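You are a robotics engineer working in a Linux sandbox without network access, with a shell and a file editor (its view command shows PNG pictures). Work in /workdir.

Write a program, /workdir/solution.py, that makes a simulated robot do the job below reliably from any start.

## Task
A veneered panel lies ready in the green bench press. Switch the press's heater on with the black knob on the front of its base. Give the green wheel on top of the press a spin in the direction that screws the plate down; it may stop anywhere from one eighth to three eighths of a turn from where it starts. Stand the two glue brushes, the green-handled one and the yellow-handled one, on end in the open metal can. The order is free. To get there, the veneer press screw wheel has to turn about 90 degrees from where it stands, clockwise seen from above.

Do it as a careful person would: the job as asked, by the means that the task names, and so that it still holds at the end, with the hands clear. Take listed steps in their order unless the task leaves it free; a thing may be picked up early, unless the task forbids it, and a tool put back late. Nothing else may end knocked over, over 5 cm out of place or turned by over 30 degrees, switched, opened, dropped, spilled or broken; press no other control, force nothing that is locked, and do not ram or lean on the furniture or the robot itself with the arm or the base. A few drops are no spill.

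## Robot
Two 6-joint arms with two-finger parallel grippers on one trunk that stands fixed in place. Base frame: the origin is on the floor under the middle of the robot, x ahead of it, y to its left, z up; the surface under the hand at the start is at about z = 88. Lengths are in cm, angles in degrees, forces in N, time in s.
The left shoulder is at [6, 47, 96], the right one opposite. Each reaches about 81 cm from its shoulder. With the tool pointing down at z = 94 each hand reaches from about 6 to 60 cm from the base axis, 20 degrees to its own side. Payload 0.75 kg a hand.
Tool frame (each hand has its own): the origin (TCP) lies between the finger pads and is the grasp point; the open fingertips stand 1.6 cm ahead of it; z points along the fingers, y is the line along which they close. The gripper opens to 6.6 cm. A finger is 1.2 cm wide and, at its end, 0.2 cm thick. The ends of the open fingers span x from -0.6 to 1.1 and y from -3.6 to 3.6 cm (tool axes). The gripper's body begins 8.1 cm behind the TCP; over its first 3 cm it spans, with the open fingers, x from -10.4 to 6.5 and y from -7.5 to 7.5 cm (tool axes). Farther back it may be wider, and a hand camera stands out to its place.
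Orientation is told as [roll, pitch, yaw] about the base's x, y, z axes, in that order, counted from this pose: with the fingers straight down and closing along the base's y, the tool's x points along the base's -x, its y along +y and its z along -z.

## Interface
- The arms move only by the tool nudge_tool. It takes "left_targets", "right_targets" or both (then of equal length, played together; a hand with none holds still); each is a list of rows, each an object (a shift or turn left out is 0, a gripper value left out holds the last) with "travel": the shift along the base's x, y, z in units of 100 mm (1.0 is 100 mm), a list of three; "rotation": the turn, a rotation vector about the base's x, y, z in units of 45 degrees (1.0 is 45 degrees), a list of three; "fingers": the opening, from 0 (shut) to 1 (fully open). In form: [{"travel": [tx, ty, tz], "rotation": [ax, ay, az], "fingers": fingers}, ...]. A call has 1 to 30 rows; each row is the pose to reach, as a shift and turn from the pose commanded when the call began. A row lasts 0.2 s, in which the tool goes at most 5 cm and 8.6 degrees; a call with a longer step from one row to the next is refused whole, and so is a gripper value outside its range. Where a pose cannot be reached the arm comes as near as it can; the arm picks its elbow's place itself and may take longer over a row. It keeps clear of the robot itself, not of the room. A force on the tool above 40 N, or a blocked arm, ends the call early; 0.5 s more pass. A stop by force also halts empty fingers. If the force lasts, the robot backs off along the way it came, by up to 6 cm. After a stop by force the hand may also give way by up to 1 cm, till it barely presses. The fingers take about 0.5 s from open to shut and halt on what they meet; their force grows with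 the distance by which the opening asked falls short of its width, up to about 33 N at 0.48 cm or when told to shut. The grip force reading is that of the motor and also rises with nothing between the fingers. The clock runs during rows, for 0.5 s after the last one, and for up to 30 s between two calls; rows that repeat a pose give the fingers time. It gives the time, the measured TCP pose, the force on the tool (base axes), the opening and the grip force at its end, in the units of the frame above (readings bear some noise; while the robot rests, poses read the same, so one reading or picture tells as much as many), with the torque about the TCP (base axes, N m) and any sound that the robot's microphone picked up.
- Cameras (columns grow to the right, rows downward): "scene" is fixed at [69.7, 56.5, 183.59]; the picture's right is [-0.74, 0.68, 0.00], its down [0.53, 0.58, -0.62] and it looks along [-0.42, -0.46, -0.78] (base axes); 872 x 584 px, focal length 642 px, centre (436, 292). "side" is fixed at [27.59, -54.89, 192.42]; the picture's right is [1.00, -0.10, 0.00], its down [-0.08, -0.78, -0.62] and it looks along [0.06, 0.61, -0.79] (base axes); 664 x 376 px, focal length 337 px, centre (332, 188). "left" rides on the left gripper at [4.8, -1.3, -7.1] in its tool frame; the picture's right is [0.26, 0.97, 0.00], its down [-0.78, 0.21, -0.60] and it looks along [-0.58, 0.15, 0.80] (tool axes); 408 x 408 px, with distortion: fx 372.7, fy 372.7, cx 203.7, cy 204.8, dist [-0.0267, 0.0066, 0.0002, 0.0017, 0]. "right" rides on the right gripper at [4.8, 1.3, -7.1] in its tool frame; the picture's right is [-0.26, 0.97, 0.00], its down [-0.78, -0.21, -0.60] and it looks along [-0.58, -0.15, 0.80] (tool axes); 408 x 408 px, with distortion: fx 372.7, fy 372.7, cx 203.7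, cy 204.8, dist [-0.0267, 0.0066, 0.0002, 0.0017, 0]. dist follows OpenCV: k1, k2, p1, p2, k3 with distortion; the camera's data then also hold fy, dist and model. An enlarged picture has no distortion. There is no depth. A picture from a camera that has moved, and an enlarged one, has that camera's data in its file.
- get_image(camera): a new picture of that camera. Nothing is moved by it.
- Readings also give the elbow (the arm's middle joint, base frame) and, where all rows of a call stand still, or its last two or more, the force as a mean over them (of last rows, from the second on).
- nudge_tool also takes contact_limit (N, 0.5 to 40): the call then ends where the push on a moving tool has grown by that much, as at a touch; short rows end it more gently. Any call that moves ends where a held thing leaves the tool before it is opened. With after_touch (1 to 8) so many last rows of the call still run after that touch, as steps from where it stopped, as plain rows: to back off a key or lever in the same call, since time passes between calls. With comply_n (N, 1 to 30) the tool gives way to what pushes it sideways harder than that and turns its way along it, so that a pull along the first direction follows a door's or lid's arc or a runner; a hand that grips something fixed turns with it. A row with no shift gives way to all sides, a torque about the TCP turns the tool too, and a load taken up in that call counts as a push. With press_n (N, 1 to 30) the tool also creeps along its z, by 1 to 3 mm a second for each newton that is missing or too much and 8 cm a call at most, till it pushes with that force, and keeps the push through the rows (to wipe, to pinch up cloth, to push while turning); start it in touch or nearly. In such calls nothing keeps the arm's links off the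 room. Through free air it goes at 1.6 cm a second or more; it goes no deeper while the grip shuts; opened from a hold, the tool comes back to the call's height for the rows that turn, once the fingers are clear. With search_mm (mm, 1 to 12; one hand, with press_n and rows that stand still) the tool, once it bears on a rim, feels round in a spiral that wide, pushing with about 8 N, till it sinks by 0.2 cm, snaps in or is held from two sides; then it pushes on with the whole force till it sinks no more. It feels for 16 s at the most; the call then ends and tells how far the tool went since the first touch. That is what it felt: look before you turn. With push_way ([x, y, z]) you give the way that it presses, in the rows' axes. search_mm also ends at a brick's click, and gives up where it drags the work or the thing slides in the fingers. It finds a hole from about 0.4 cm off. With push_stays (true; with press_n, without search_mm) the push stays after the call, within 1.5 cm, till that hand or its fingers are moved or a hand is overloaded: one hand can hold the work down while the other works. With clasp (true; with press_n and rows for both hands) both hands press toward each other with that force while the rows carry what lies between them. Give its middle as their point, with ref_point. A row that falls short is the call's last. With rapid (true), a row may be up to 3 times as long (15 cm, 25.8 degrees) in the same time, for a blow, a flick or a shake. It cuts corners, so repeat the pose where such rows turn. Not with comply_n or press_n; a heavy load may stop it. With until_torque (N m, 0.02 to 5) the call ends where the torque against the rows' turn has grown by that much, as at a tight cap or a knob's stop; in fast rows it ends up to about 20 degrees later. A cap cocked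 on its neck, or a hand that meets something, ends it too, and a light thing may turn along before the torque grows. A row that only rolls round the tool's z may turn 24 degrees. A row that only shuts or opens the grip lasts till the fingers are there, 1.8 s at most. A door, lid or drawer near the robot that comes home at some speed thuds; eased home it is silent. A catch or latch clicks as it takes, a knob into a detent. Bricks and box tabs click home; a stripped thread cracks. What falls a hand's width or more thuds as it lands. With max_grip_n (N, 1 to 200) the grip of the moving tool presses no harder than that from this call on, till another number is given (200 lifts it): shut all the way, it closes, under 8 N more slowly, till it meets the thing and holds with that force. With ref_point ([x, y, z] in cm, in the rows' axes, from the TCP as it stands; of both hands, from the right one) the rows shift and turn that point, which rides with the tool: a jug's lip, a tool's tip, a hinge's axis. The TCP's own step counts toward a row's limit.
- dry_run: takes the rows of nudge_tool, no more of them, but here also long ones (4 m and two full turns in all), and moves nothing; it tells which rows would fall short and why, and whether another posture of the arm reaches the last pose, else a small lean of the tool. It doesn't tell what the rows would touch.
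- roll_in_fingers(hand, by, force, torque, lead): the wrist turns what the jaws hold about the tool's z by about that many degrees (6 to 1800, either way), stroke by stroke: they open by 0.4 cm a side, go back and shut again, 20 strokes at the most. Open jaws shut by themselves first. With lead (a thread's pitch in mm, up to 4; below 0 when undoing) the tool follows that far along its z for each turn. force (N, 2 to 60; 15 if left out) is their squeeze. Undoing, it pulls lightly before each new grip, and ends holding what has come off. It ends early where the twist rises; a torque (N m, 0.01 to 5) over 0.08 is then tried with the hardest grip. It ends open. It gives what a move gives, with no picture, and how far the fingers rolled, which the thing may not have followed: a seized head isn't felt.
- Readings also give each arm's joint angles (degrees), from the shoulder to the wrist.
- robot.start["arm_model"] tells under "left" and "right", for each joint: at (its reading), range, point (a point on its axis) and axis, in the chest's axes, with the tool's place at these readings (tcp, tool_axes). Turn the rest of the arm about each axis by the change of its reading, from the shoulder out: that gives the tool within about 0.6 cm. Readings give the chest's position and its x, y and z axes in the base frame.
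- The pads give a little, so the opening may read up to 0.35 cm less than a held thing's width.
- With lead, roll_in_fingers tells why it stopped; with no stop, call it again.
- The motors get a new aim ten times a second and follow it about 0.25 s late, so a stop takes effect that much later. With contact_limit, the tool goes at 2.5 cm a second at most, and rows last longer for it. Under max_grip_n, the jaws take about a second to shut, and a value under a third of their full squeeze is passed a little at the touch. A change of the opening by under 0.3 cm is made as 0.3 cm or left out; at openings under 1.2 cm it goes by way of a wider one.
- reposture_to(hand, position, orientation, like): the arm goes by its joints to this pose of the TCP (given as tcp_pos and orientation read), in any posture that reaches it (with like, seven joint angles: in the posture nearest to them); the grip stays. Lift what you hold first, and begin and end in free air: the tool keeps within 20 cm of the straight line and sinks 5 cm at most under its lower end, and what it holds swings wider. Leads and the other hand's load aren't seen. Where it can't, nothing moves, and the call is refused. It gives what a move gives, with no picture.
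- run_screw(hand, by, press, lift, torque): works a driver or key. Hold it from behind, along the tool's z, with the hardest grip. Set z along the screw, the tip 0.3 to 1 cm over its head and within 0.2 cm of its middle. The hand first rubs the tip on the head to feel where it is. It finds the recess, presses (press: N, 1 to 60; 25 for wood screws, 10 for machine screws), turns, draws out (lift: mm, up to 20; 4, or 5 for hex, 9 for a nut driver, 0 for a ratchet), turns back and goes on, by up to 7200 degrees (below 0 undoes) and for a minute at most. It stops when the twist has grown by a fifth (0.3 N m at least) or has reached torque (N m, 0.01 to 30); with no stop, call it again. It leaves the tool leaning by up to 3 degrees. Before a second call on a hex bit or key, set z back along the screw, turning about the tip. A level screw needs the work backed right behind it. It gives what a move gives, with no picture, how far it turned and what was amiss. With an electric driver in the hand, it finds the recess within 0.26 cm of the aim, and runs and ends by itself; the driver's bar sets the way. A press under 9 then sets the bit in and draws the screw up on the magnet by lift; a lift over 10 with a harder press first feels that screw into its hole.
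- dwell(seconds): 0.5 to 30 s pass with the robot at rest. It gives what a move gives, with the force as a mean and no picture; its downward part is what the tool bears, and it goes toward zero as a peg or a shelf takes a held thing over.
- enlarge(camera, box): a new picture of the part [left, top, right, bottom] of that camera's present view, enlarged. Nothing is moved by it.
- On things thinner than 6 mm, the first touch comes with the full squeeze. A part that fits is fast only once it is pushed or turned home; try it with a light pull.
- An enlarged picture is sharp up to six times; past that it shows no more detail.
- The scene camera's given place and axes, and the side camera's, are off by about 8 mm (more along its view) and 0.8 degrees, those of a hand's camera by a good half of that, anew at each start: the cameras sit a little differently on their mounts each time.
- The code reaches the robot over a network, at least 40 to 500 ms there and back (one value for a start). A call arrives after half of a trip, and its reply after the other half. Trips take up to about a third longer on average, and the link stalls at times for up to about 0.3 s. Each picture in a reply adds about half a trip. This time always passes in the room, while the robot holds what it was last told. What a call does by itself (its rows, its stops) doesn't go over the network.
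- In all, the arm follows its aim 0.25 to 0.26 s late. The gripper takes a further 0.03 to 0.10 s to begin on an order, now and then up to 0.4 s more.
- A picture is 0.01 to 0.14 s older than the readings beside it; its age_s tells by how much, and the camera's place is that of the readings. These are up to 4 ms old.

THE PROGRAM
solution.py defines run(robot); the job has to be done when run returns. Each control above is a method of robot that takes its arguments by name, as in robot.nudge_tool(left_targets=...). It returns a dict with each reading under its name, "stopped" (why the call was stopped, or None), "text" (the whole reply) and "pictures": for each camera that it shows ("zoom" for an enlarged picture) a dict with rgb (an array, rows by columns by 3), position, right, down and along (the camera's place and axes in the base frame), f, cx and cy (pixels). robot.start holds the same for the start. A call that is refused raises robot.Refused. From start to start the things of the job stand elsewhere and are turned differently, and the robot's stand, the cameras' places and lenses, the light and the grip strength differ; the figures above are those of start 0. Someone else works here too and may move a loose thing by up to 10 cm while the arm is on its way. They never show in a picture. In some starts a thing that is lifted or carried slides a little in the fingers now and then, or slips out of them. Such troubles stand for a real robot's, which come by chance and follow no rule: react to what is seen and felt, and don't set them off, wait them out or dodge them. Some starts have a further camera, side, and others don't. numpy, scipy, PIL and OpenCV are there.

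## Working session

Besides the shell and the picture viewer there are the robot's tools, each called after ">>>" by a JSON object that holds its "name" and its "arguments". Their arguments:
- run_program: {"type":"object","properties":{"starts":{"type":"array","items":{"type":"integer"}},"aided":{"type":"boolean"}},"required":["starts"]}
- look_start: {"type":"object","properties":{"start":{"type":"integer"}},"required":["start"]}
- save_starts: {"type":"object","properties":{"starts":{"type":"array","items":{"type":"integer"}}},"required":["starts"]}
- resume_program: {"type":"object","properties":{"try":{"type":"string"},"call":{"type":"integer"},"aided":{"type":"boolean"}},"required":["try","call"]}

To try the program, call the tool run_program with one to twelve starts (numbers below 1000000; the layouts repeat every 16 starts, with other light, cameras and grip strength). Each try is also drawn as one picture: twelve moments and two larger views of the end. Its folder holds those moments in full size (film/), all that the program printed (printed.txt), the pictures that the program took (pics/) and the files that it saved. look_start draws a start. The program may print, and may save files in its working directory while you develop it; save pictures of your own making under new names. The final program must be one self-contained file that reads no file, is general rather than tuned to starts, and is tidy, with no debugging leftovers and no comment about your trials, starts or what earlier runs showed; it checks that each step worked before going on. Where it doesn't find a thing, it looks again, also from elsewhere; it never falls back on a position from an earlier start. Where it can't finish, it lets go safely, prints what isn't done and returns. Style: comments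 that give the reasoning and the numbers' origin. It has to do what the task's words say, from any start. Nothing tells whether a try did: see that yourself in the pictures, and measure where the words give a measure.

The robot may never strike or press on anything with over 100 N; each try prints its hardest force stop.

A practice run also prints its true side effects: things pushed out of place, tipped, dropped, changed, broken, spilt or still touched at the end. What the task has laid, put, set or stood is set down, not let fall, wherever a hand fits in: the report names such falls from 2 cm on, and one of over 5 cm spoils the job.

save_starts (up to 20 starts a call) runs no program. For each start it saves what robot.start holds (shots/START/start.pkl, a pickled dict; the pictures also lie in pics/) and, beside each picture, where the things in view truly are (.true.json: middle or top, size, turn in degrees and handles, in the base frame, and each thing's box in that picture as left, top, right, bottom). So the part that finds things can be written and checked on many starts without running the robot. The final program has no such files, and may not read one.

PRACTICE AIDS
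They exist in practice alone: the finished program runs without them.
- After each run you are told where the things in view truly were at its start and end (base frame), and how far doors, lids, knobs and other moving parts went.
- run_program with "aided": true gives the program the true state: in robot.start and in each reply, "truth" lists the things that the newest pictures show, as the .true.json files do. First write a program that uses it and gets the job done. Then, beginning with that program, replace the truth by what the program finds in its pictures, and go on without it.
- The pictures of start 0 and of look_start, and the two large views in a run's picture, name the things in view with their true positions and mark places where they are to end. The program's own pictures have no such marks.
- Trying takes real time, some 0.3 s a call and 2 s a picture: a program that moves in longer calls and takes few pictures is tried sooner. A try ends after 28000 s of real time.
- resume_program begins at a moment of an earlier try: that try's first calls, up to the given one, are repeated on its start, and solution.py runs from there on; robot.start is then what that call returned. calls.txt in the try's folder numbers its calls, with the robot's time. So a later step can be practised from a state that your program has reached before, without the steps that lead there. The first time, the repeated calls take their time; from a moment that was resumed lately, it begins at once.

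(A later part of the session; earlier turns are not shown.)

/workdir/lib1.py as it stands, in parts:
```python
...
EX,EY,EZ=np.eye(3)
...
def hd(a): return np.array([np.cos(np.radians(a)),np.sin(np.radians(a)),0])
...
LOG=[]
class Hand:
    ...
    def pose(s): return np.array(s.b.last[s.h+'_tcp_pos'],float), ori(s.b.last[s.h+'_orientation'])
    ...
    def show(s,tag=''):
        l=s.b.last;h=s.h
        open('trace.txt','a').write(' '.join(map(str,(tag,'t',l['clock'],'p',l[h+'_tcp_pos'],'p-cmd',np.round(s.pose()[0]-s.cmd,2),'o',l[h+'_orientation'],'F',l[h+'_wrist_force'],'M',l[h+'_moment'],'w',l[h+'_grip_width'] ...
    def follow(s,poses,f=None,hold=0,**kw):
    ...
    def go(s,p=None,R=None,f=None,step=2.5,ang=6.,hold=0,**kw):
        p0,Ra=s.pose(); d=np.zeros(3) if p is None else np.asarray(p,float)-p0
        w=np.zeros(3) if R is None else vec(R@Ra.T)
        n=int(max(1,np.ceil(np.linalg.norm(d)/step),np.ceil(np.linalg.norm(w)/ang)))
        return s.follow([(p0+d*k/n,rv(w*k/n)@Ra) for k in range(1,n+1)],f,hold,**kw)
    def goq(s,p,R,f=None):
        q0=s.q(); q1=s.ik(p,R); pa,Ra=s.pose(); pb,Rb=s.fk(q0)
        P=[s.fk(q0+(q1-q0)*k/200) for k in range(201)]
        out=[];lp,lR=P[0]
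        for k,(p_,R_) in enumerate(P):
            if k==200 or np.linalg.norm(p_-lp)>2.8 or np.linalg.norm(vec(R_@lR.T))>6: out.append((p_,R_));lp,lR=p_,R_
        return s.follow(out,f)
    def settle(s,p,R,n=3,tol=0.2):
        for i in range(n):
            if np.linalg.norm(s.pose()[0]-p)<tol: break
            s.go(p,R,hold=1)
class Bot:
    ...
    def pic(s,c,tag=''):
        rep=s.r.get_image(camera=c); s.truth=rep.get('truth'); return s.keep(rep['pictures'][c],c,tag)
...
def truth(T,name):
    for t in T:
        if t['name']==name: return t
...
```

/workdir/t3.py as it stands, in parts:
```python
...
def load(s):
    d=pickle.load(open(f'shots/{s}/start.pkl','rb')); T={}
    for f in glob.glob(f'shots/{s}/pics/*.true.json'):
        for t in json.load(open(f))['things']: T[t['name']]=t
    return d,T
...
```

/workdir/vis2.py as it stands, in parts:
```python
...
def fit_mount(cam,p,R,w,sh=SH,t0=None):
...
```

```bash
cd /workdir && ls && wc -l *.py && cat lib1.py
```

```text
crop.py
e1.py
e2.py
e3.py
e4.py
kin.py
lib0.py
lib1.py
meas.py
mont.py
my
pics
plan1.py
runs
shots
solution.py
start0
summ.py
t1.py
t2.py
t3.py
t4.py
tile.py
vis1.py
vis2.py
vis3.py
    5 crop.py
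   15 e1.py
   15 e2.py
   20 e3.py
   41 e4.py
   12 kin.py
   40 lib0.py
   79 lib1.py
   24 meas.py
   11 mont.py
   59 plan1.py
  189 solution.py
   14 summ.py
   15 t1.py
   18 t2.py
   18 t3.py
   16 t4.py
    8 tile.py
   40 vis1.py
   29 vis2.py
   40 vis3.py
  708 total
import numpy as np, cv2, pickle
from scipy.spatial.transform import Rotation as Rot
EX,EY,EZ=np.eye(3)
R0=np.diag([-1.,1.,-1.])
def rv(v): return Rot.from_rotvec(np.radians(np.asarray(v,float))).as_matrix()
def ori(rpy): return Rot.from_euler('xyz',rpy,degrees=True).as_matrix()@R0
def rpy(R): return Rot.from_matrix(R@R0.T).as_euler('xyz',degrees=True)
def vec(R): return np.degrees(Rot.from_matrix(R).as_rotvec())
def unit(v): v=np.asarray(v,float); return v/np.linalg.norm(v)
def hd(a): return np.array([np.cos(np.radians(a)),np.sin(np.radians(a)),0])
L1,L2,L3,OFF=30.59,30.0,20.0,11.27
LO=np.array([-175,-104,2,-175,-105,-175.]);HI=np.array([175,70,178,175,126,175.])
LOG=[]
class Hand:
    def __init__(s,bot,side):
        s.b=bot; s.h=side; s.sg=1 if side=='right' else -1
        s.S=np.array([6,-47*s.sg,96.]); s.cmd=s.pose()[0]
    def pose(s): return np.array(s.b.last[s.h+'_tcp_pos'],float), ori(s.b.last[s.h+'_orientation'])
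    def q(s): return np.array(s.b.last[s.h+'_joint angles'])[[0,1,3,4,5,6]]
    def fk(s,q):
        a,b=np.radians([q[1]+OFF,q[1]+q[2]]); Z=rv(EZ*q[0]*s.sg)
        R=Z@rv(EY*(q[1]+q[2]))@rv(EZ*q[3]*s.sg)@rv(EY*q[4])@rv(EZ*q[5]*s.sg)
        return s.S+Z@[L1*np.sin(a)+L2*np.sin(b),0,L1*np.cos(a)+L2*np.cos(b)]+L3*R[:,2],R
    def ik(s,p,R):
        w=p-L3*R[:,2]-s.S; D=np.linalg.norm(w)
        if D>L1+L2-0.05: return None
        q1=np.degrees(np.arctan2(w[1],w[0]))
        a=np.degrees(np.arctan2(np.hypot(w[0],w[1]),w[2])-np.arccos((L1**2+D*D-L2**2)/(2*L1*D)))
        e=180-np.degrees(np.arccos((L1**2+L2**2-D*D)/(2*L1*L2)))
        M=(rv(EZ*q1)@rv(EY*(a+e))).T@R
        return np.array([q1*s.sg,a-OFF,e+OFF,s.sg*np.degrees(np.arctan2(M[1,2],M[0,2])),np.degrees(np.arccos(np.clip(M[2,2],-1,1))),s.sg*np.degrees(np.arctan2(M[2,1],-M[2,0]))])
    def show(s,tag=''):
        l=s.b.last;h=s.h
        open('trace.txt','a').write(' '.join(map(str,(tag,'t',l['clock'],'p',l[h+'_tcp_pos'],'p-cmd',np.round(s.pose()[0]-s.cmd,2),'o',l[h+'_orientation'],'F',l[h+'_wrist_force'],'M',l[h+'_moment'],'w',l[h+'_grip_width'],l[h+'_finger_force'],'q',s.q().round().astype(int),'stop',l['stopped'],[x for x in l['text'].split('\n') if not x.startswith(('left','right','chest','clock'))]))).replace(', ',' ')+'\n')
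    def follow(s,poses,f=None,hold=0,**kw):
        p0,Ra=s.pose(); poses=list(poses)+[poses[-1]]*hold
        while poses:
            part,poses=poses[:22],poses[22:]
            rows=[{'travel':list((p-p0)/10),'rotation':list(vec(R@Ra.T)/45)} for p,R in part]
            if f is not None: rows[0]['fingers']=f
            s.b.last=s.b.r.nudge_tool(**{s.h+'_targets':rows},**kw)
            s.cmd=s.cmd+part[-1][0]-p0
            p0,Ra=part[-1]
            if s.b.last['stopped']: s.cmd=s.pose()[0]; return False
        return True
    def go(s,p=None,R=None,f=None,step=2.5,ang=6.,hold=0,**kw):
        p0,Ra=s.pose(); d=np.zeros(3) if p is None else np.asarray(p,float)-p0
        w=np.zeros(3) if R is None else vec(R@Ra.T)
        n=int(max(1,np.ceil(np.linalg.norm(d)/step),np.ceil(np.linalg.norm(w)/ang)))
        return s.follow([(p0+d*k/n,rv(w*k/n)@Ra) for k in range(1,n+1)],f,hold,**kw)
    def goq(s,p,R,f=None):
        q0=s.q(); q1=s.ik(p,R); pa,Ra=s.pose(); pb,Rb=s.fk(q0)
        P=[s.fk(q0+(q1-q0)*k/200) for k in range(201)]
        out=[];lp,lR=P[0]
        for k,(p_,R_) in enumerate(P):
            if k==200 or np.linalg.norm(p_-lp)>2.8 or np.linalg.norm(vec(R_@lR.T))>6: out.append((p_,R_));lp,lR=p_,R_
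        return s.follow(out,f)
    def settle(s,p,R,n=3,tol=0.2):
        for i in range(n):
            if np.linalg.norm(s.pose()[0]-p)<tol: break
            s.go(p,R,hold=1)
class Bot:
    def __init__(s,robot):
        s.r=robot; s.last=robot.start; s.L=Hand(s,'left'); s.R=Hand(s,'right')
    def keep(s,c,name,tag):
        LOG.append(dict(cam=c,name=name,tag=tag,L=s.L.pose(),R=s.R.pose(),qL=s.L.q(),qR=s.R.q(),wL=s.last['left_grip_width'],wR=s.last['right_grip_width'])); return c
    def pic(s,c,tag=''):
        rep=s.r.get_image(camera=c); s.truth=rep.get('truth'); return s.keep(rep['pictures'][c],c,tag)
    def zoom(s,c,u,r,tag=''):
        H,W=s.r.start['pictures'][c]['rgb'].shape[:2]; u=np.clip(u,r,[W-r,H-r])
        return s.keep(s.r.enlarge(camera=c,box=[int(u[0]-r),int(u[1]-r),int(u[0]+r),int(u[1]+r)])['pictures']['zoom'],c+'_zoom',tag)
def proj(c,P):
    d=np.asarray(P,float)-c['position']; z=d@c['along']
    return np.stack([c['cx']+c['f']*(d@c['right'])/z,c['cy']+c['f']*(d@c['down'])/z],-1)
def truth(T,name):
    for t in T:
        if t['name']==name: return t
def grasp_R(d,b):
    b=np.radians(b); z=d*np.sin(b)-EZ*np.cos(b); x=-d*np.cos(b)-EZ*np.sin(b); return np.stack([x,np.cross(z,x),z],1)
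```

```bash
cd /workdir && cat vis1.py vis2.py vis3.py
```

```text
from scipy.optimize import least_squares
def project(cam,P):
    d=np.asarray(P,float)-cam['position']; z=d@cam['along']; z=np.where(z>0.5,z,np.nan)
    x=d@cam['right']/z; y=d@cam['down']/z
    if cam.get('dist') is not None:
        k1,k2,p1,p2,k3=cam['dist']; r=np.minimum(x*x+y*y,1.0); k=1+r*(k1+r*(k2+r*k3))
        x,y=x*k+2*p1*x*y+p2*(r+2*x*x),y*k+p1*(r+2*y*y)+2*p2*x*y
    return np.stack([cam['cx']+cam['f']*x-0.5,cam['cy']+cam.get('fy',cam['f'])*y-0.5],-1)
def sample(cam,P,img=None):
    img=cam['rgb'] if img is None else img
    u=np.nan_to_num(project(cam,P),nan=-9).astype(np.float32); sh=u.shape[:-1]; u=u.reshape(-1,sh[-1],2)
    out=cv2.remap(img.astype(np.float32),u[...,0],u[...,1],cv2.INTER_LINEAR,borderMode=cv2.BORDER_CONSTANT,borderValue=(np.nan,)*3)
    return out.reshape(sh+img.shape[2:])
def grid(O,a,b,ha,hb,res):
    A,B=np.meshgrid(np.arange(-ha,ha+res/2,res),np.arange(-hb,hb+res/2,res))
    return O+A[...,None]*a+B[...,None]*b
def fit_plate(cam,c,R,hw=2.5,hh=2.5,reach=5.):
    gray=np.log(cam['rgb'].mean(2)+20.)
    G=grid(c,R[:,1],R[:,2],reach+4,reach+4,0.1); im=sample(cam,G,gray); im=np.where(np.isnan(im),np.nanmedian(im),im).astype(np.float32)
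    best=(-1,)
    for s in np.arange(0.75,1.35,0.05):
        n=int(32*s); Y,X=np.mgrid[-n:n+1,-n:n+1]*0.1/s
        T=((np.maximum(abs(X),abs(Y))<2.5)&(np.hypot(X,Y)>1.5)).astype(np.float32)
        _,v,_,(i,j)=cv2.minMaxLoc(cv2.matchTemplate(im,T,cv2.TM_CCOEFF_NORMED))
        if v>best[0]: best=(v,s,G[j+n,i+n])
    v,s,P=best; c=cam['position']+(P-cam['position'])/s; Rp=R
    t=np.linspace(-0.92,0.92,24)
    N=np.repeat([[0,1,0],[0,-1,0],[0,0,1],[0,0,-1]],24,0).astype(float)
    Tn=np.cross(N,EX); M=(N+Tn*np.tile(t,4)[:,None])*[0,hw,hh]
    for span in (0.5,0.25,0.15):
        o=np.linspace(-span,span,41); P=c+(M[:,None]+o[:,None]*N[:,None])@R.T
        prof=sample(cam,P,gray); step=np.nan_to_num(prof[:,:-4]-prof[:,4:]); k=step.argmax(1); 
        w=np.clip(step-0.6*step.max(1,keepdims=True),0,None)*(abs(np.arange(37)-k[:,None])<5)+1e-9
        off=(w*o[2:-2]).sum(1)/w.sum(1); ok=(step.max(1)>0.4*np.median(step.max(1)))&~np.isnan(prof).any(1)
        rays=(c+(M+off[:,None]*N)@R.T-cam['position'])[ok]
        def res(x):
            Q=rv(x[3:])@Rp; o_=(cam['position']-x[:3])@Q; d=rays@Q; H=o_-d*(o_[0]/d[:,:1])
            return np.r_[((H-M[ok])*N[ok]).sum(1)/0.02,x[3:]/4]
        r=least_squares(res,np.r_[c,vec(R@Rp.T)],loss='cauchy'); c,R=r.x[:3],rv(r.x[3:])@Rp
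    return c,R,v,(abs(r.fun[:-3])<2).sum(),np.median(abs(r.fun[:-3]))*0.02
def finger_outline(w,sh):
    x1,x0,t,ax,ay,bx,by=sh
    A=np.array([x1,w/2+t,1.6]);B=np.array([x1,w/2,1.6]);C=np.array([x0,w/2,1.6])
    segs=[(A+[ax,ay,-2.],A),(B,C),(C,C+[bx,by,-2.5])]
    P=np.concatenate([np.linspace(a,b,14)[1:-1] for a,b in segs]); D=np.repeat([unit(np.subtract(b,a)) for a,b in segs],12,0)
    return np.r_[P,P*[1,-1,1]],np.r_[D,-D*[1,-1,1]]
SH=[0.85,-0.17,0.15,0.45,0.78,-0.81,0.23]
def fit_mount(cam,p,R,w,sh=SH,t0=None):
    P,D=finger_outline(w,sh); P=p+P@R.T; D=D@R.T
    g=np.log(cam['rgb'].mean(2)+15.).astype(np.float32)
    d=project(cam,P+0.05*D)-project(cam,P); n=d[:,::-1]*[1,-1]/np.linalg.norm(d,axis=1)[:,None]
    def score(T,gap,blur):
        u=project(cam,P-T[:,None]).astype(np.float32); im=cv2.GaussianBlur(g,(0,0),blur); out=0
        for s in (1,-1):
            v=(u+s*gap*n).astype(np.float32); out=out+s*cv2.remap(im,v[...,0],v[...,1],cv2.INTER_LINEAR,borderMode=cv2.BORDER_REPLICATE)
        return np.tanh(out*SGN).mean(1)
    B=np.stack([cam['right'],cam['down'],cam['along']]); t=np.zeros(3) if t0 is None else R@t0
    for span,k,gap,blur in (((1.,1.,2.),21,4,2.5),((.12,.12,.24),13,1.5,0.8),((.02,.02,.05),7,1.5,0.8))[0 if t0 is None else 1:]:
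        T=t+np.stack(np.meshgrid(*[np.linspace(-s,s,k) for s in span]),-1).reshape(-1,3)@B
        S=score(T,gap,blur); t=T[S.argmax()]
    return t@R,S.max()
SGN=-1
def pointer(cam,c,R):
    g=np.log(cam['rgb'].mean(2)+15.); a=np.radians(np.arange(-70,71,1.))[:,None,None]
    r=np.linspace(0.35,0.85,6)[None,:,None]; U=np.cos(a)*R[:,2]-np.sin(a)*R[:,1]; V=np.cross(U,R[:,0]); O=c-2.45*R[:,0]
    f=lambda P: sample(cam,P,g).mean(1)
    s=f(O+r*U)-(f(O+r*U+0.27*V)+f(O+r*U-0.27*V))/2
    s=np.nan_to_num(s); w=np.clip(s-0.7*s.max(),0,None)
    return (w*np.degrees(a.ravel())).sum()/w.sum(),s.max()
BENCH=88.
def greenness(rgb):
    r,g,b=np.moveaxis(rgb.astype(np.float32),-1,0); return np.clip((g-np.maximum(r,b))/(g+25)/0.25,0,1)
def yellowness(rgb):
    r,g,b=np.moveaxis(rgb.astype(np.float32),-1,0); return np.clip((np.minimum(r,g)-b-abs(r-g))/(np.maximum(r,g)+25)/0.4,0,1)
def greyness(rgb):
    r,g,b=np.moveaxis(rgb.astype(np.float32),-1,0); return np.clip(1-(np.maximum(r,g)-b)/(np.maximum(r,g)+10)/0.25,0,1)
def ring(r,n=48): a=np.arange(n)*2*np.pi/n; return np.stack([r*np.cos(a),r*np.sin(a),0*a],-1)
def best_circle(cam,c,reach,img,r_in,r_out,gain,steps=(0.4,0.1)):
    for st in steps:
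        G=grid(c,EX,EY,reach[0],reach[1],st); pts=G.reshape(-1,1,3); S=[]
        for i in range(0,len(pts),20000):
            d=sample(cam,pts[i:i+20000]+ring(r_out),img)-sample(cam,pts[i:i+20000]+ring(r_in),img)
            S.append(np.tanh(np.nan_to_num(d)*gain).mean(1))
        S=np.concatenate(S); c=pts[S.argmax(),0]; reach=(st*1.5,)*2
    return c,S.max()
def find_wheel(cam):
    return best_circle(cam,np.array([62,15,122.5]),(25,35),greenness(cam['rgb']),10.4,11.9,-2,(0.7,0.15))
def handle_angle(cam,W):
    a=np.arange(0,360,2.); P=W+(7.2*np.stack([np.cos(np.radians(a)),np.sin(np.radians(a)),0*a],-1))[:,None]+np.linspace(1,5.5,10)[:,None]*EZ
    g=np.log(cam['rgb'][...,1]+15.); v=np.nan_to_num(sample(cam,P,g),nan=9).mean(1); d=np.median(v)-v
    w=np.clip(d-0.6*d.max(),0,None)*(abs((a-a[d.argmax()]+180)%360-180)<25); z=(w*np.exp(1j*np.radians(a))).sum()
    return np.degrees(np.angle(z)),d.max()
def find_can(cam,c=(45,-12,99.),reach=(25,35)):
    g=np.log(cam['rgb'].mean(2)+25.).astype(np.float32)
    return best_circle(cam,np.array(c,float),reach,g,5.3,5.95,4,(0.3,0.08))
def find_brush(cam,colour,c=(46,-22),reach=(28,36),res=0.25):
    G=grid(np.array([c[0],c[1],BENCH+0.8]),EX,EY,reach[0],reach[1],res)
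    M=np.nan_to_num(sample(cam,G,colour(cam['rgb']))); n=int(8/res); Y,X=np.mgrid[-n:n+1,-n:n+1]*res; best=(-1,)
    for a in np.radians(np.arange(0,180,3)):
        u,v=X*np.cos(a)+Y*np.sin(a),Y*np.cos(a)-X*np.sin(a)
        def band(o):
            k=(np.clip((6.5-abs(u))/res+.5,0,1)*np.clip((0.5-abs(v-o))/res+.5,0,1)).astype(np.float32); return cv2.filter2D(M,-1,k/k.sum(),borderType=cv2.BORDER_CONSTANT)
        S=band(0)-np.maximum(band(1.8),band(-1.8)); _,v_,_,(i,j)=cv2.minMaxLoc(S)
        if v_>best[0]: best=(v_,G[j,i],a)
    v,P,a=best; d=np.array([np.cos(a),np.sin(a),0])
    t=np.linspace(6.9,9.1,8)[:,None]; Q=P+0.4*EZ
    gy=[np.nanmean(np.r_[sample(cam,Q+s*t*d,greyness(cam['rgb'])),0]) for s in (1,-1)]
    if gy[1]>gy[0]: d=-d
    return P+3.25*d,d,v,max(gy),min(gy)
```

```bash
cd /workdir && cat plan1.py t4.py e4.py t3.py
```

```text
PAD=np.array([0.3,0,1.0]); CAN_R,CAN_H,CAN_FLOOR=6.0,11.0,0.5
def box(xs,ys,zs): return np.array([(x,y,z) for x in xs for y in ys for z in zs],float)
def gripper_points(w):
    f=[(x,s*(w/2+t),z) for s in (1,-1) for z,x0,x1,t in ((1.6,-.2,.85,.15),(-.5,-.9,1.3,.95),(-2.5,-1.5,1.9,1.8),(-5,-2.4,2.7,2.6)) for x in (x0,x1)]
    body=np.r_[box((-1.8,2),np.linspace(-7.5,7.5,7),(-8.1,-10.8)),box((4.8,6.5),(0,2.5),(-7,-9)),box((-10.4,),(-2.2,2.2),(-9.5,)),box((-11.8,),(-2.2,2.2),(-12,)),box((-7,),(-2.2,2.2),(-11.3,-14)),box((-4,3),(-3.5,3.5),(-14,-18,-22))]
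    return np.array(f),body
def cyl(P,c,r,top,bottom=-1e3):
    a=np.hypot(P[:,0]-c[0],P[:,1]-c[1])-r; b=np.maximum(P[:,2]-top,bottom-P[:,2])
    return (np.hypot(np.maximum(a,0),np.maximum(b,0))+np.minimum(np.maximum(a,b),0)).min()
def cuboid(P,lo,hi):
    d=np.maximum(lo-P,P-hi); return (np.linalg.norm(np.maximum(d,0),axis=1)+np.minimum(d.max(1),0)).min()
def rod(P,a,b):
    t=np.clip((P-a)@(b-a)/((b-a)@(b-a)),0,1); return np.linalg.norm(P-a-t[:,None]*(b-a),axis=1).min()-0.9
def press_gap(P,W):
    o=W*[1,1,0]
    return min(cuboid(P-o,[-15,-19,0],[15,19,96]),cuboid(P-o,[-13,-15,0],[13,15,105]),cuboid(P-o,[-3.5,-20.5,0],[3.5,20.5,121]),cyl(P,W,11.2,129,120.5))
def posture_cost(h,p,R):
    q=h.ik(p,R)
    if q is None or min((q-LO).min(),(HI-q).min())<6 or q[2]<30 or q[4]<12: return None,np.inf
    return q,max(0,50-q[2])/10+max(0,30-q[4])/8+max(0,q[4]-110)/10+max(0,abs(q[3])-140)/15+max(0,abs(q[5])-155)/10
def foot_dir(tilt): t=np.radians(tilt); return np.array([-np.cos(t),0,np.sin(t)])
def plan_place(h,can,W,tilt,s,standing,best_only=True):
    fingers,body=gripper_points(5); az=np.degrees(np.arctan2(*(can-h.S)[1::-1])); out=[]
    for off in (-75,-60,-45,-32,-20,-10,10,20,32,45,60,75):
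        a=hd(az+off); up=rv(np.cross(EZ,a)*90)@grasp_R(a,tilt)@rv(EZ*0)
        t=np.radians(tilt); z=a*np.cos(t)-EZ*np.sin(t); x=a*np.sin(t)+EZ*np.cos(t); up=np.stack([x,np.cross(z,x),z],1)
        for side,lean,pen in ((90,10,0),(-90,10,0),(45,10,.2),(-45,10,.2),(0,10,.5),(135,12,1.),(-135,12,1.),(180,16,2.)):
            l=hd(az+off+side); R=rv(np.cross(EZ,l)*lean)@up; u=-R@foot_dir(tilt)
            F=can*[1,1,0]+EZ*(BENCH+CAN_FLOOR)+1.2*l; down=F+s*u-R@PAD; hover=down-1.2*l+EZ*(CAN_H+2.5); look=hover-13*a
            Q,C=zip(*[posture_cost(h,p,R) for p in (look,hover,down)])
            if np.isinf(max(C)) or np.abs(np.diff(Q,axis=0)).max()>100: continue
            G=down+np.r_[fingers,body]@R.T; pen+=max(C)+np.abs(np.diff(Q,axis=0)).max()/60
            gap=min(cyl(G,can,CAN_R,BENCH+CAN_H),G[:,2].min()-BENCH-2,press_gap(np.r_[G,G+hover-down],W)-2)
            if gap<0.7: continue
            pen+=max(0,2.5-gap)*1.5
            if standing is not None:
                line=np.linspace(F,F+19.5*u,14); sweep=np.r_[G,G-6*R[:,2],line[5:],np.linspace(F+look-down,F+hover-down,8),line+(hover-down)/2]
                pen+=2*max(0,4-rod(sweep,*standing))
            out.append((pen,off,side,R,F,u,a,l))
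    out.sort(key=lambda o:o[0]); return out[0] if out else None
def plan_grasp(h,c,d,can,W,other,place_cost):
    fingers,body=gripper_points(4.4); out=[]
    for sg in (1,-1):
      for s,ps in ((14.5,0),(16.8,0.8),(12.3,1.5)):
        if s>15 and sg<0: continue
        g=c+sg*d*(9.75-s)
        for tilt,pt in ((30,0),(20,.3),(38,.6),(10,.8),(0,1.5),(-10,2.5)):
          pc=place_cost(tilt,s)
          for lean in (0,10,-10,20,-20,28,-28):
            R=rv(sg*d*lean)@grasp_R(sg*d,tilt); p=g-R@PAD+0.3*EZ
            backs=[p+k*(-R[:,2]+EZ*0.6)/1.55 for k in (0,3,6,10)]
            Q,C=zip(*[posture_cost(h,b,R) for b in (backs[0],backs[-1])])
            if np.isinf(max(C)+pc) or np.abs(Q[0]-Q[1]).max()>100: continue
            G=np.concatenate([b+np.r_[fingers,body]@R.T for b in backs])
            gap=min(cyl(G,can,CAN_R,BENCH+CAN_H),press_gap(G,W)-1.5,(p+body@R.T)[:,2].min()-BENCH-1.0)
            if other is not None: gap=min(gap,rod(G,*other)+1.5)
            if gap<0.5: continue
            out.append((pc+ps+pt+max(C)+(lean/12)**2+2*max(0,2.8-gap),sg,s,tilt,lean,round(gap,1),R,g))
    out.sort(key=lambda o:o[0]); return out[0] if out else None
exec(open('t3.py').read().split("if __name__")[0]); exec(open('plan1.py').read())
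import functools
for s in range(16):
    d,T=load(s)
    class R: start=d
    h=Bot(R).R; can=np.array(T['boiler can']['centre']); W=np.array(T['veneer press screw wheel']['pivot'])
    pp=functools.lru_cache(None)(lambda t,s_: plan_place(h,can,W,t,s_,None))
    pc=lambda t,s_: pp(t,s_)[0] if pp(t,s_) else np.inf
    B=[(np.array(T[n]['centre']),-hd(T[n]['yaw'])) for n in ('glue brush','hide glue brush')]
    o='%2d '%s
    for (c,dd),(c2,d2) in (B,B[::-1]):
        g=plan_grasp(h,c,dd,can,W,(c2-9.75*d2,c2+9.75*d2),pc)
        if g is None: o+=' NONE'; continue
        p=pp(g[3],g[2]); p2=plan_place(h,can,W,g[3],g[2],(p[4],p[4]+19.5*unit(EZ+0.38*p[7])))
        o+=' | cost %.1f end %d s %.1f tilt %d lean %d gap %.1f place %.1f off %d side %d (2nd %.1f %d %d)'%(*g[:6],*p[:3],*p2[:3])
    print(o)
def note(*a): open('trace.txt','a').write(' '.join(str(np.round(x,2)) if not isinstance(x,str) else x for x in a)+'\n')
def run(robot):
    b=Bot(robot); T=robot.start['truth']; L=b.L
    K=np.array(truth(T,'veneer press heater switch')['pivot']); K0=K.copy(); Rp=np.eye(3)
    W=np.array(truth(T,'veneer press screw wheel')['pivot'])
    mount,sc=fit_mount(robot.start['pictures']['left'],*L.pose(),6.6); note('mount',mount,sc)
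    Rk=ori([0,-40,0]); pad=np.array([0.3,0,1.0])
    def pose(K,Rp,roll,back,up=0):
        R=Rp@rv(EX*roll)@Rk; return K-Rp[:,0]*(1.85+back)+EZ*up-R@pad,R
    def look(K,Rp,tag):
        c=dict(b.pic('left',tag)); c['position']=c['position']+L.pose()[1]@mount
        K,Rp,v,n,m=fit_plate(c,K,Rp); note(tag,K-K0,vec(Rp),v,n,m,'ptr',*pointer(c,K,Rp),'true',truth(b.truth,'veneer press heater switch')['now']); return K,Rp
    L.go(*pose(K,Rp,0,8,5)); K,Rp=look(K,Rp,'far')
    Ks={}
    for roll in (45,0,-45):
        L.go(*pose(K,Rp,roll,3.5,1.2)); L.show(); K,Rp=look(K,Rp,str(roll)); Ks[roll]=K
    L.go(*pose(K,Rp,-45,1.5,0.3),f=0.7); K,Rp=look(K,Rp,'n1')
    for i in range(4):
        L.go(*pose(K,Rp,-45,0),step=0.7,hold=1); K,Rp=look(K,Rp,'at'); e=L.pose()[0]-pose(K,Rp,-45,0)[0]; L.show(str(e.round(2)))
        if np.linalg.norm(e)<0.25: break
    L.go(f=0,hold=2); L.show('shut'); b.pic('left')
    co=np.polyfit([-45,0,45],np.array([Ks[-45],Ks[0],Ks[45]])-Ks[-45],2)
    e=L.pose()[0]-pose(K,Rp,-45,0)[0]
    for r0 in (-45,-15,15,45):
        P=[pose(K+e*0+np.array([r*r,r,1])@co,Rp,r,0) for r in np.arange(r0+3,min(r0+31,52),3)]
        L.follow(P); L.show('turn'); b.pic('left'); note('now',truth(b.truth,'veneer press heater switch')['now'])
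    L.go(f=0.5,hold=2); L.show('open'); K=K+np.array([2025,45,1])@co
    L.go(*pose(K,Rp,45,3.5,1.2)); L.go(*pose(K,Rp,20,5,2),f=1); look(K,Rp,'after')
    L.go(*pose(K,Rp,0,12,14))
    # wheel
    H=W+[-7.2,0,5.5]
    def wR(yaw): return ori([0,-70,yaw])
    def wp(a,yaw,back=0,up=0):
        R=wR(yaw); return W+7.2*hd(180-a)+EZ*(5.3+up)-hd(yaw)*back-R@np.array([0.3,0,0.3]),R
    L.goq(*wp(0,-20,18,3)); L.show('w0'); b.pic('left')
    L.go(*wp(0,-20,7,1)); L.show('w1'); b.pic('left')
    L.go(*wp(0,-20)); L.show('w2'); b.pic('left')
    L.go(f=0,hold=2,max_grip_n=10); L.show('shut'); b.pic('left')
    for a0 in (0,45):
        L.follow([wp(a,-20-a*0.1) for a in np.arange(a0+5,a0+46,5)]); L.show('turn'); b.pic('scene'); note('now',truth(b.truth,'veneer press screw wheel')['now'])
    L.go(f=1,hold=2); L.go(*wp(90,-29,8,2)); b.pic('left')
exec(open('lib1.py').read()); exec(open('vis1.py').read());exec(open('vis3.py').read())
import json,glob,sys,time
def load(s):
    d=pickle.load(open(f'shots/{s}/start.pkl','rb')); T={}
    for f in glob.glob(f'shots/{s}/pics/*.true.json'):
        for t in json.load(open(f))['things']: T[t['name']]=t
    return d,T
if __name__=='__main__':
  f=lambda v:'(%4.1f %4.1f)'%tuple(v[:2])
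  for s in sorted(map(int,(x.split('/')[1] for x in glob.glob('shots/*')))):
    d,T=load(s)
    for cn in ('scene','side'):
        if cn not in d['pictures']: print(s,'no side'); continue
        c=d['pictures'][cn]; W,v=find_wheel(c); a,av=handle_angle(c,W); C,cv=find_can(c)
        o='%2d %s W%s %.2f h%3d %.1f C%s %.2f'%(s,cn[:2],f(W-T['veneer press screw wheel']['pivot']),v,a%360,av,f(C-T['boiler can']['centre']),cv)
        for n,col in (('glue brush',greenness),('hide glue brush',yellowness)):
            P,dd,v,g1,g0=find_brush(c,col); o+=' B%s %4d %.2f %.1f/%.1f'%(f(P-T[n]['centre']),(np.degrees(np.arctan2(dd[1],dd[0]))-T[n]['yaw'])%360-180,v,g1,g0)
        print(o.replace('  ',' '))
```

View /workdir/start0/pics/000_scene.png

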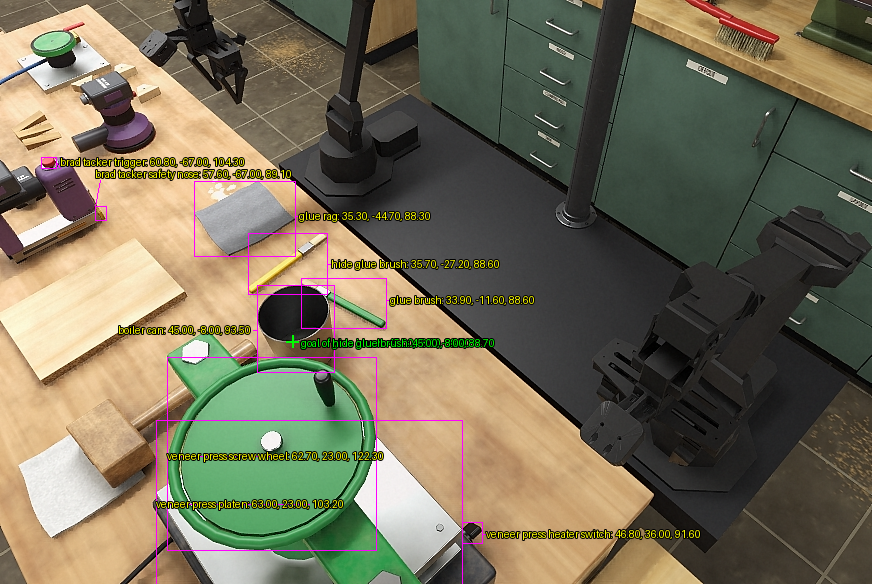

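```bash
cd /workdir && ls runs | tail -20; cat shots/3/pics/*scene.true.json | python3 -c "
import json,sys
d=json.load(sys.stdin)
for t in d['things']: print({k:v for k,v in t.items() if k!='box'})
"; cat meas.py tile.py; nproc
```

```text
002_start2
003_start3
004_start0
004_start11
004_start15
004_start8
005_start8
006_start8
{'name': 'veneer press heater switch', 'centre': [46.8, 36.0, 91.6], 'handles': [[46.0, 36.0, 91.6]], 'moves': 'turns', 'axis': [1.0, 0.0, 0.0], 'pivot': [48.0, 36.0, 91.6], 'now': -0.0, 'shut_open': [0.0, 90.0]}
{'name': 'veneer press screw wheel', 'centre': [62.7, 23.0, 122.3], 'handles': [[55.8, 23.0, 126.1]], 'moves': 'turns', 'axis': [0.0, 0.0, -1.0], 'pivot': [63.0, 23.0, 121.5], 'now': 0.0, 'shut_open': [0.0, 1800.0]}
{'name': 'glue brush', 'centre': [36.0, -22.6, 88.6], 'size': [19.5, 1.6, 1.2], 'yaw': 10.0, 'tilt': 0, 'foot_top_z': [88.0, 89.2]}
{'name': 'boiler can', 'centre': [33.8, -4.3, 93.5], 'size': [12.0, 11.4, 11.0], 'yaw': 84.0, 'tilt': 0, 'foot_top_z': [88.0, 99.0]}
{'name': 'hide glue brush', 'centre': [45.5, -28.5, 88.6], 'size': [19.5, 1.8, 1.2], 'yaw': 3.0, 'tilt': 0, 'foot_top_z': [88.0, 89.2]}
{'name': 'glue rag', 'centre': [35.3, -44.7, 88.3], 'corners': [[27.7, -36.8, 88.4], [26.9, -52.5, 88.4], [42.6, -53.0, 88.3], [43.4, -37.3, 88.3]], 'top_z': 88.5, 'own_corners': [[26.9, -52.5, 88.4], [42.6, -53.0, 88.3], [43.4, -37.3, 88.3], [27.7, -36.8, 88.4]], 'lies_open': 1.0}
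{'name': 'brad tacker trigger', 'centre': [60.8, -67.0, 104.3], 'handles': [[60.8, -67.0, 104.8]], 'moves': 'slides', 'axis': [0.0, 0.0, -1.0], 'now': -0.0, 'shut_open': [0.0, 0.4]}
{'name': 'veneer press platen', 'centre': [63.0, 23.0, 103.2], 'moves': 'slides', 'axis': [0.0, 0.0, -1.0], 'now': 0.0, 'shut_open': [0.0, 4.0]}
{'name': 'brad tacker safety nose', 'centre': [57.6, -67.0, 89.1], 'moves': 'slides', 'axis': [0.0, 0.0, 1.0], 'now': -0.0, 'shut_open': [0.0, 0.4]}
{'name': 'tack cloth', 'centre': [36.2, 73.3, 80.3], 'corners': [[43.6, 82.3, 80.3], [27.0, 80.5, 80.4], [28.6, 63.9, 80.4], [45.2, 65.7, 80.4]], 'top_z': 80.5, 'own_corners': [[28.6, 63.9, 80.4], [45.2, 65.7, 80.4], [43.6, 82.3, 80.3], [27.0, 80.5, 80.4]], 'lies_open': 1.0}
import json,cv2,numpy as np
def cam(f):
    c=json.load(open(f+'.json')); c={k:(np.array(v) if isinstance(v,list) else v) for k,v in c.items()}; c['rgb']=cv2.imread(f+'.png')[:,:,::-1].copy(); return c
def ray(c,u):
    u=np.asarray(u,float); return c['along']+np.multiply.outer((u[...,0]-c['cx'])/c['f'],c['right'])+np.multiply.outer((u[...,1]-c['cy'])/c['f'],c['down'])
def proj(c,P):
    d=np.asarray(P,float)-c['position']; z=d@c['along']
    return np.stack([c['cx']+c['f']*(d@c['right'])/z,c['cy']+c['f']*(d@c['down'])/z],-1)
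def ortho(c,O,a,b,ra,rb,s,grid=1):
    A,B=np.meshgrid(np.arange(ra[0],ra[1],1/s),np.arange(rb[0],rb[1],1/s))
    u=proj(c,np.array(O)+A[...,None]*np.array(a)+B[...,None]*np.array(b)).astype(np.float32)
    im=cv2.remap(c['rgb'][:,:,::-1],u[...,0],u[...,1],cv2.INTER_LINEAR).copy()
    if grid:
      for x in np.arange(np.ceil(ra[0]),ra[1],grid):
        for y in np.arange(np.ceil(rb[0]),rb[1],grid):
            cv2.circle(im,(int((x-ra[0])*s),int((y-rb[0])*s)),2 if (x%5 or y%5) else 3,(255,0,255) if (x%5 or y%5) else (255,0,0),-1)
    return im
if __name__=='__main__':
    d='runs/002_start2/pics/'
    a=ortho(cam(d+'001_zoom'),[58,36,91.6],[0,-1,0],[0,0,-1],(-7,7),(-7,7),36)
    b=ortho(cam(d+'002_zoom'),[73,23,121.5],[0,-1,0],[-1,0,0],(-21,21),(-21,21),12,5)
    c=ortho(cam(d+'003_zoom'),[47.4,-0.9,99],[0,-1,0],[-1,0,0],(-7,7),(-7,7),36)
    e=ortho(cam(d+'005_zoom'),[53.1,-27,89],[1,0,0],[0,-1,0],(-12,12),(-2.5,2.5),63)
    cv2.imwrite('my/t.png',np.vstack([np.hstack([a,b,c]),e[:,:1512]]))
import sys,cv2,numpy as np
out=sys.argv[1]; cols=int(sys.argv[2]); h=int(sys.argv[3]); ims=[]
for f in sys.argv[4:]:
    im=cv2.imread(f); im=cv2.resize(im,(int(im.shape[1]*h/im.shape[0]),h),interpolation=cv2.INTER_AREA)
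    p=f.split('/'); cv2.putText(im,(p[-3][:3]+' ' if len(p)>2 else '')+p[-1][:-4],(3,14),0,0.45,(0,0,255),1); ims.append(im)
rows=[np.hstack(ims[i:i+cols]) for i in range(0,len(ims),cols)]
W=max(r.shape[1] for r in rows)
cv2.imwrite(out,np.vstack([cv2.copyMakeBorder(r,0,0,0,W-r.shape[1],0) for r in rows]))
2
```

```bash
cd /workdir && python3 - <<'E'
exec(open('t3.py').read().split("if __name__")[0])
for s in range(16):
    d,T=load(s); print(s,T['veneer press screw wheel']['pivot'][:2],T['boiler can']['centre'][:2],[(T[n]['centre'][:2],T[n]['yaw']) for n in ('glue brush','hide glue brush')],'side' in d['pictures'])
E
cat > e5.py <<'E'
def note(*a): open('trace.txt','a').write(' '.join(str(np.round(x,2)) if not isinstance(x,str) else x for x in a)+'\n')
def run(robot):
    b=Bot(robot); T=robot.start['truth']; L=b.L
    W=np.array(truth(T,'veneer press screw wheel')['pivot'])
    mount,sc=fit_mount(robot.start['pictures']['left'],*L.pose(),6.6); note('mount',mount,sc)
    def wp(az,back=0,up=0):
        yaw=-15-(215-az)*20/85
        R=np.stack([hd(yaw-90),-EZ,hd(yaw)],1)
        return W+9.6*hd(az)+EZ*(0.8+up)-hd(yaw)*back-R@np.array([0.3,0,0.3]),R
    L.goq(*wp(215,14,6)); L.show('w0'); b.pic('left','w0')
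    L.go(*wp(215,8,6)); L.show('w1'); b.pic('left','w1')
    L.go(*wp(215,7,0)); L.settle(*wp(215,7,0)); L.show('w1'); b.pic('left','w2')
    L.go(*wp(215),step=1.5); L.settle(*wp(215)); L.show('w2'); b.pic('left','w3')
    L.go(f=0,hold=2); L.show('shut'); b.pic('left','shut')
    for a0 in (215,170):
        L.follow([wp(a) for a in np.arange(a0-5,max(a0-46,129),-5)]); L.show('turn'); b.pic('left','turn'); b.pic('scene'); note('now',truth(b.truth,'veneer press screw wheel')['now'])
    L.go(f=0.7,hold=2); L.go(*wp(130,8,0)); b.pic('left')
    L.go(*wp(215,14,6),f=1); b.pic('left','end')
    pickle.dump((LOG,mount),open('log.pkl','wb'))
E
cat lib1.py vis1.py vis2.py vis3.py e5.py > solution.py
```

```text
0 [63.0, 23.0] [45.0, -8.0] [([33.9, -11.6], 105.0), ([35.7, -27.2], 7.0)] True
1 [73.0, 23.0] [48.0, 0.4] [([46.8, -18.6], 13.0), ([52.8, -30.4], 178.0)] True
2 [73.0, 23.0] [47.4, -0.9] [([49.5, -16.2], 153.0), ([53.1, -27.0], 178.0)] True
3 [63.0, 23.0] [33.8, -4.3] [([36.0, -22.6], 10.0), ([45.5, -28.5], 3.0)] True
4 [63.0, 23.0] [35.7, -8.0] [([45.3, -19.0], 0.0), ([38.7, -24.4], 171.0)] True
5 [68.0, 28.0] [43.2, 2.0] [([45.0, -15.2], -28.0), ([52.2, -32.2], -93.0)] True
6 [68.0, 18.0] [47.8, -13.3] [([50.3, -24.0], 0.0), ([41.7, -32.8], 160.0)] True
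7 [73.0, 23.0] [42.8, -1.7] [([55.3, -19.0], 0.0), ([58.7, -28.1], -169.0)] True
8 [73.0, 23.0] [43.8, -14.6] [([48.0, -24.6], -180.0), ([58.3, -36.9], -93.0)] True
9 [73.0, 23.0] [41.1, -9.3] [([55.5, -14.4], -85.0), ([45.0, -32.6], 177.0)] True
10 [73.0, 23.0] [53.8, -11.4] [([44.3, -16.8], -95.0), ([44.7, -30.1], -2.0)] True
11 [68.0, 28.0] [43.5, 5.3] [([34.2, -14.5], 98.0), ([58.1, -20.4], -168.0)] True
12 [68.0, 23.0] [39.5, -9.6] [([55.2, -31.2], -83.0), ([41.5, -24.9], 174.0)] True
13 [73.0, 23.0] [43.0, -3.7] [([43.7, -18.7], 180.0), ([60.2, -37.7], -86.0)] True
14 [63.0, 23.0] [37.7, 4.4] [([33.1, -20.4], 5.0), ([46.6, -26.5], -177.0)] True
15 [63.0, 18.0] [34.0, -9.9] [([31.6, -23.4], -161.0), ([37.2, -33.6], 11.0)] True
```

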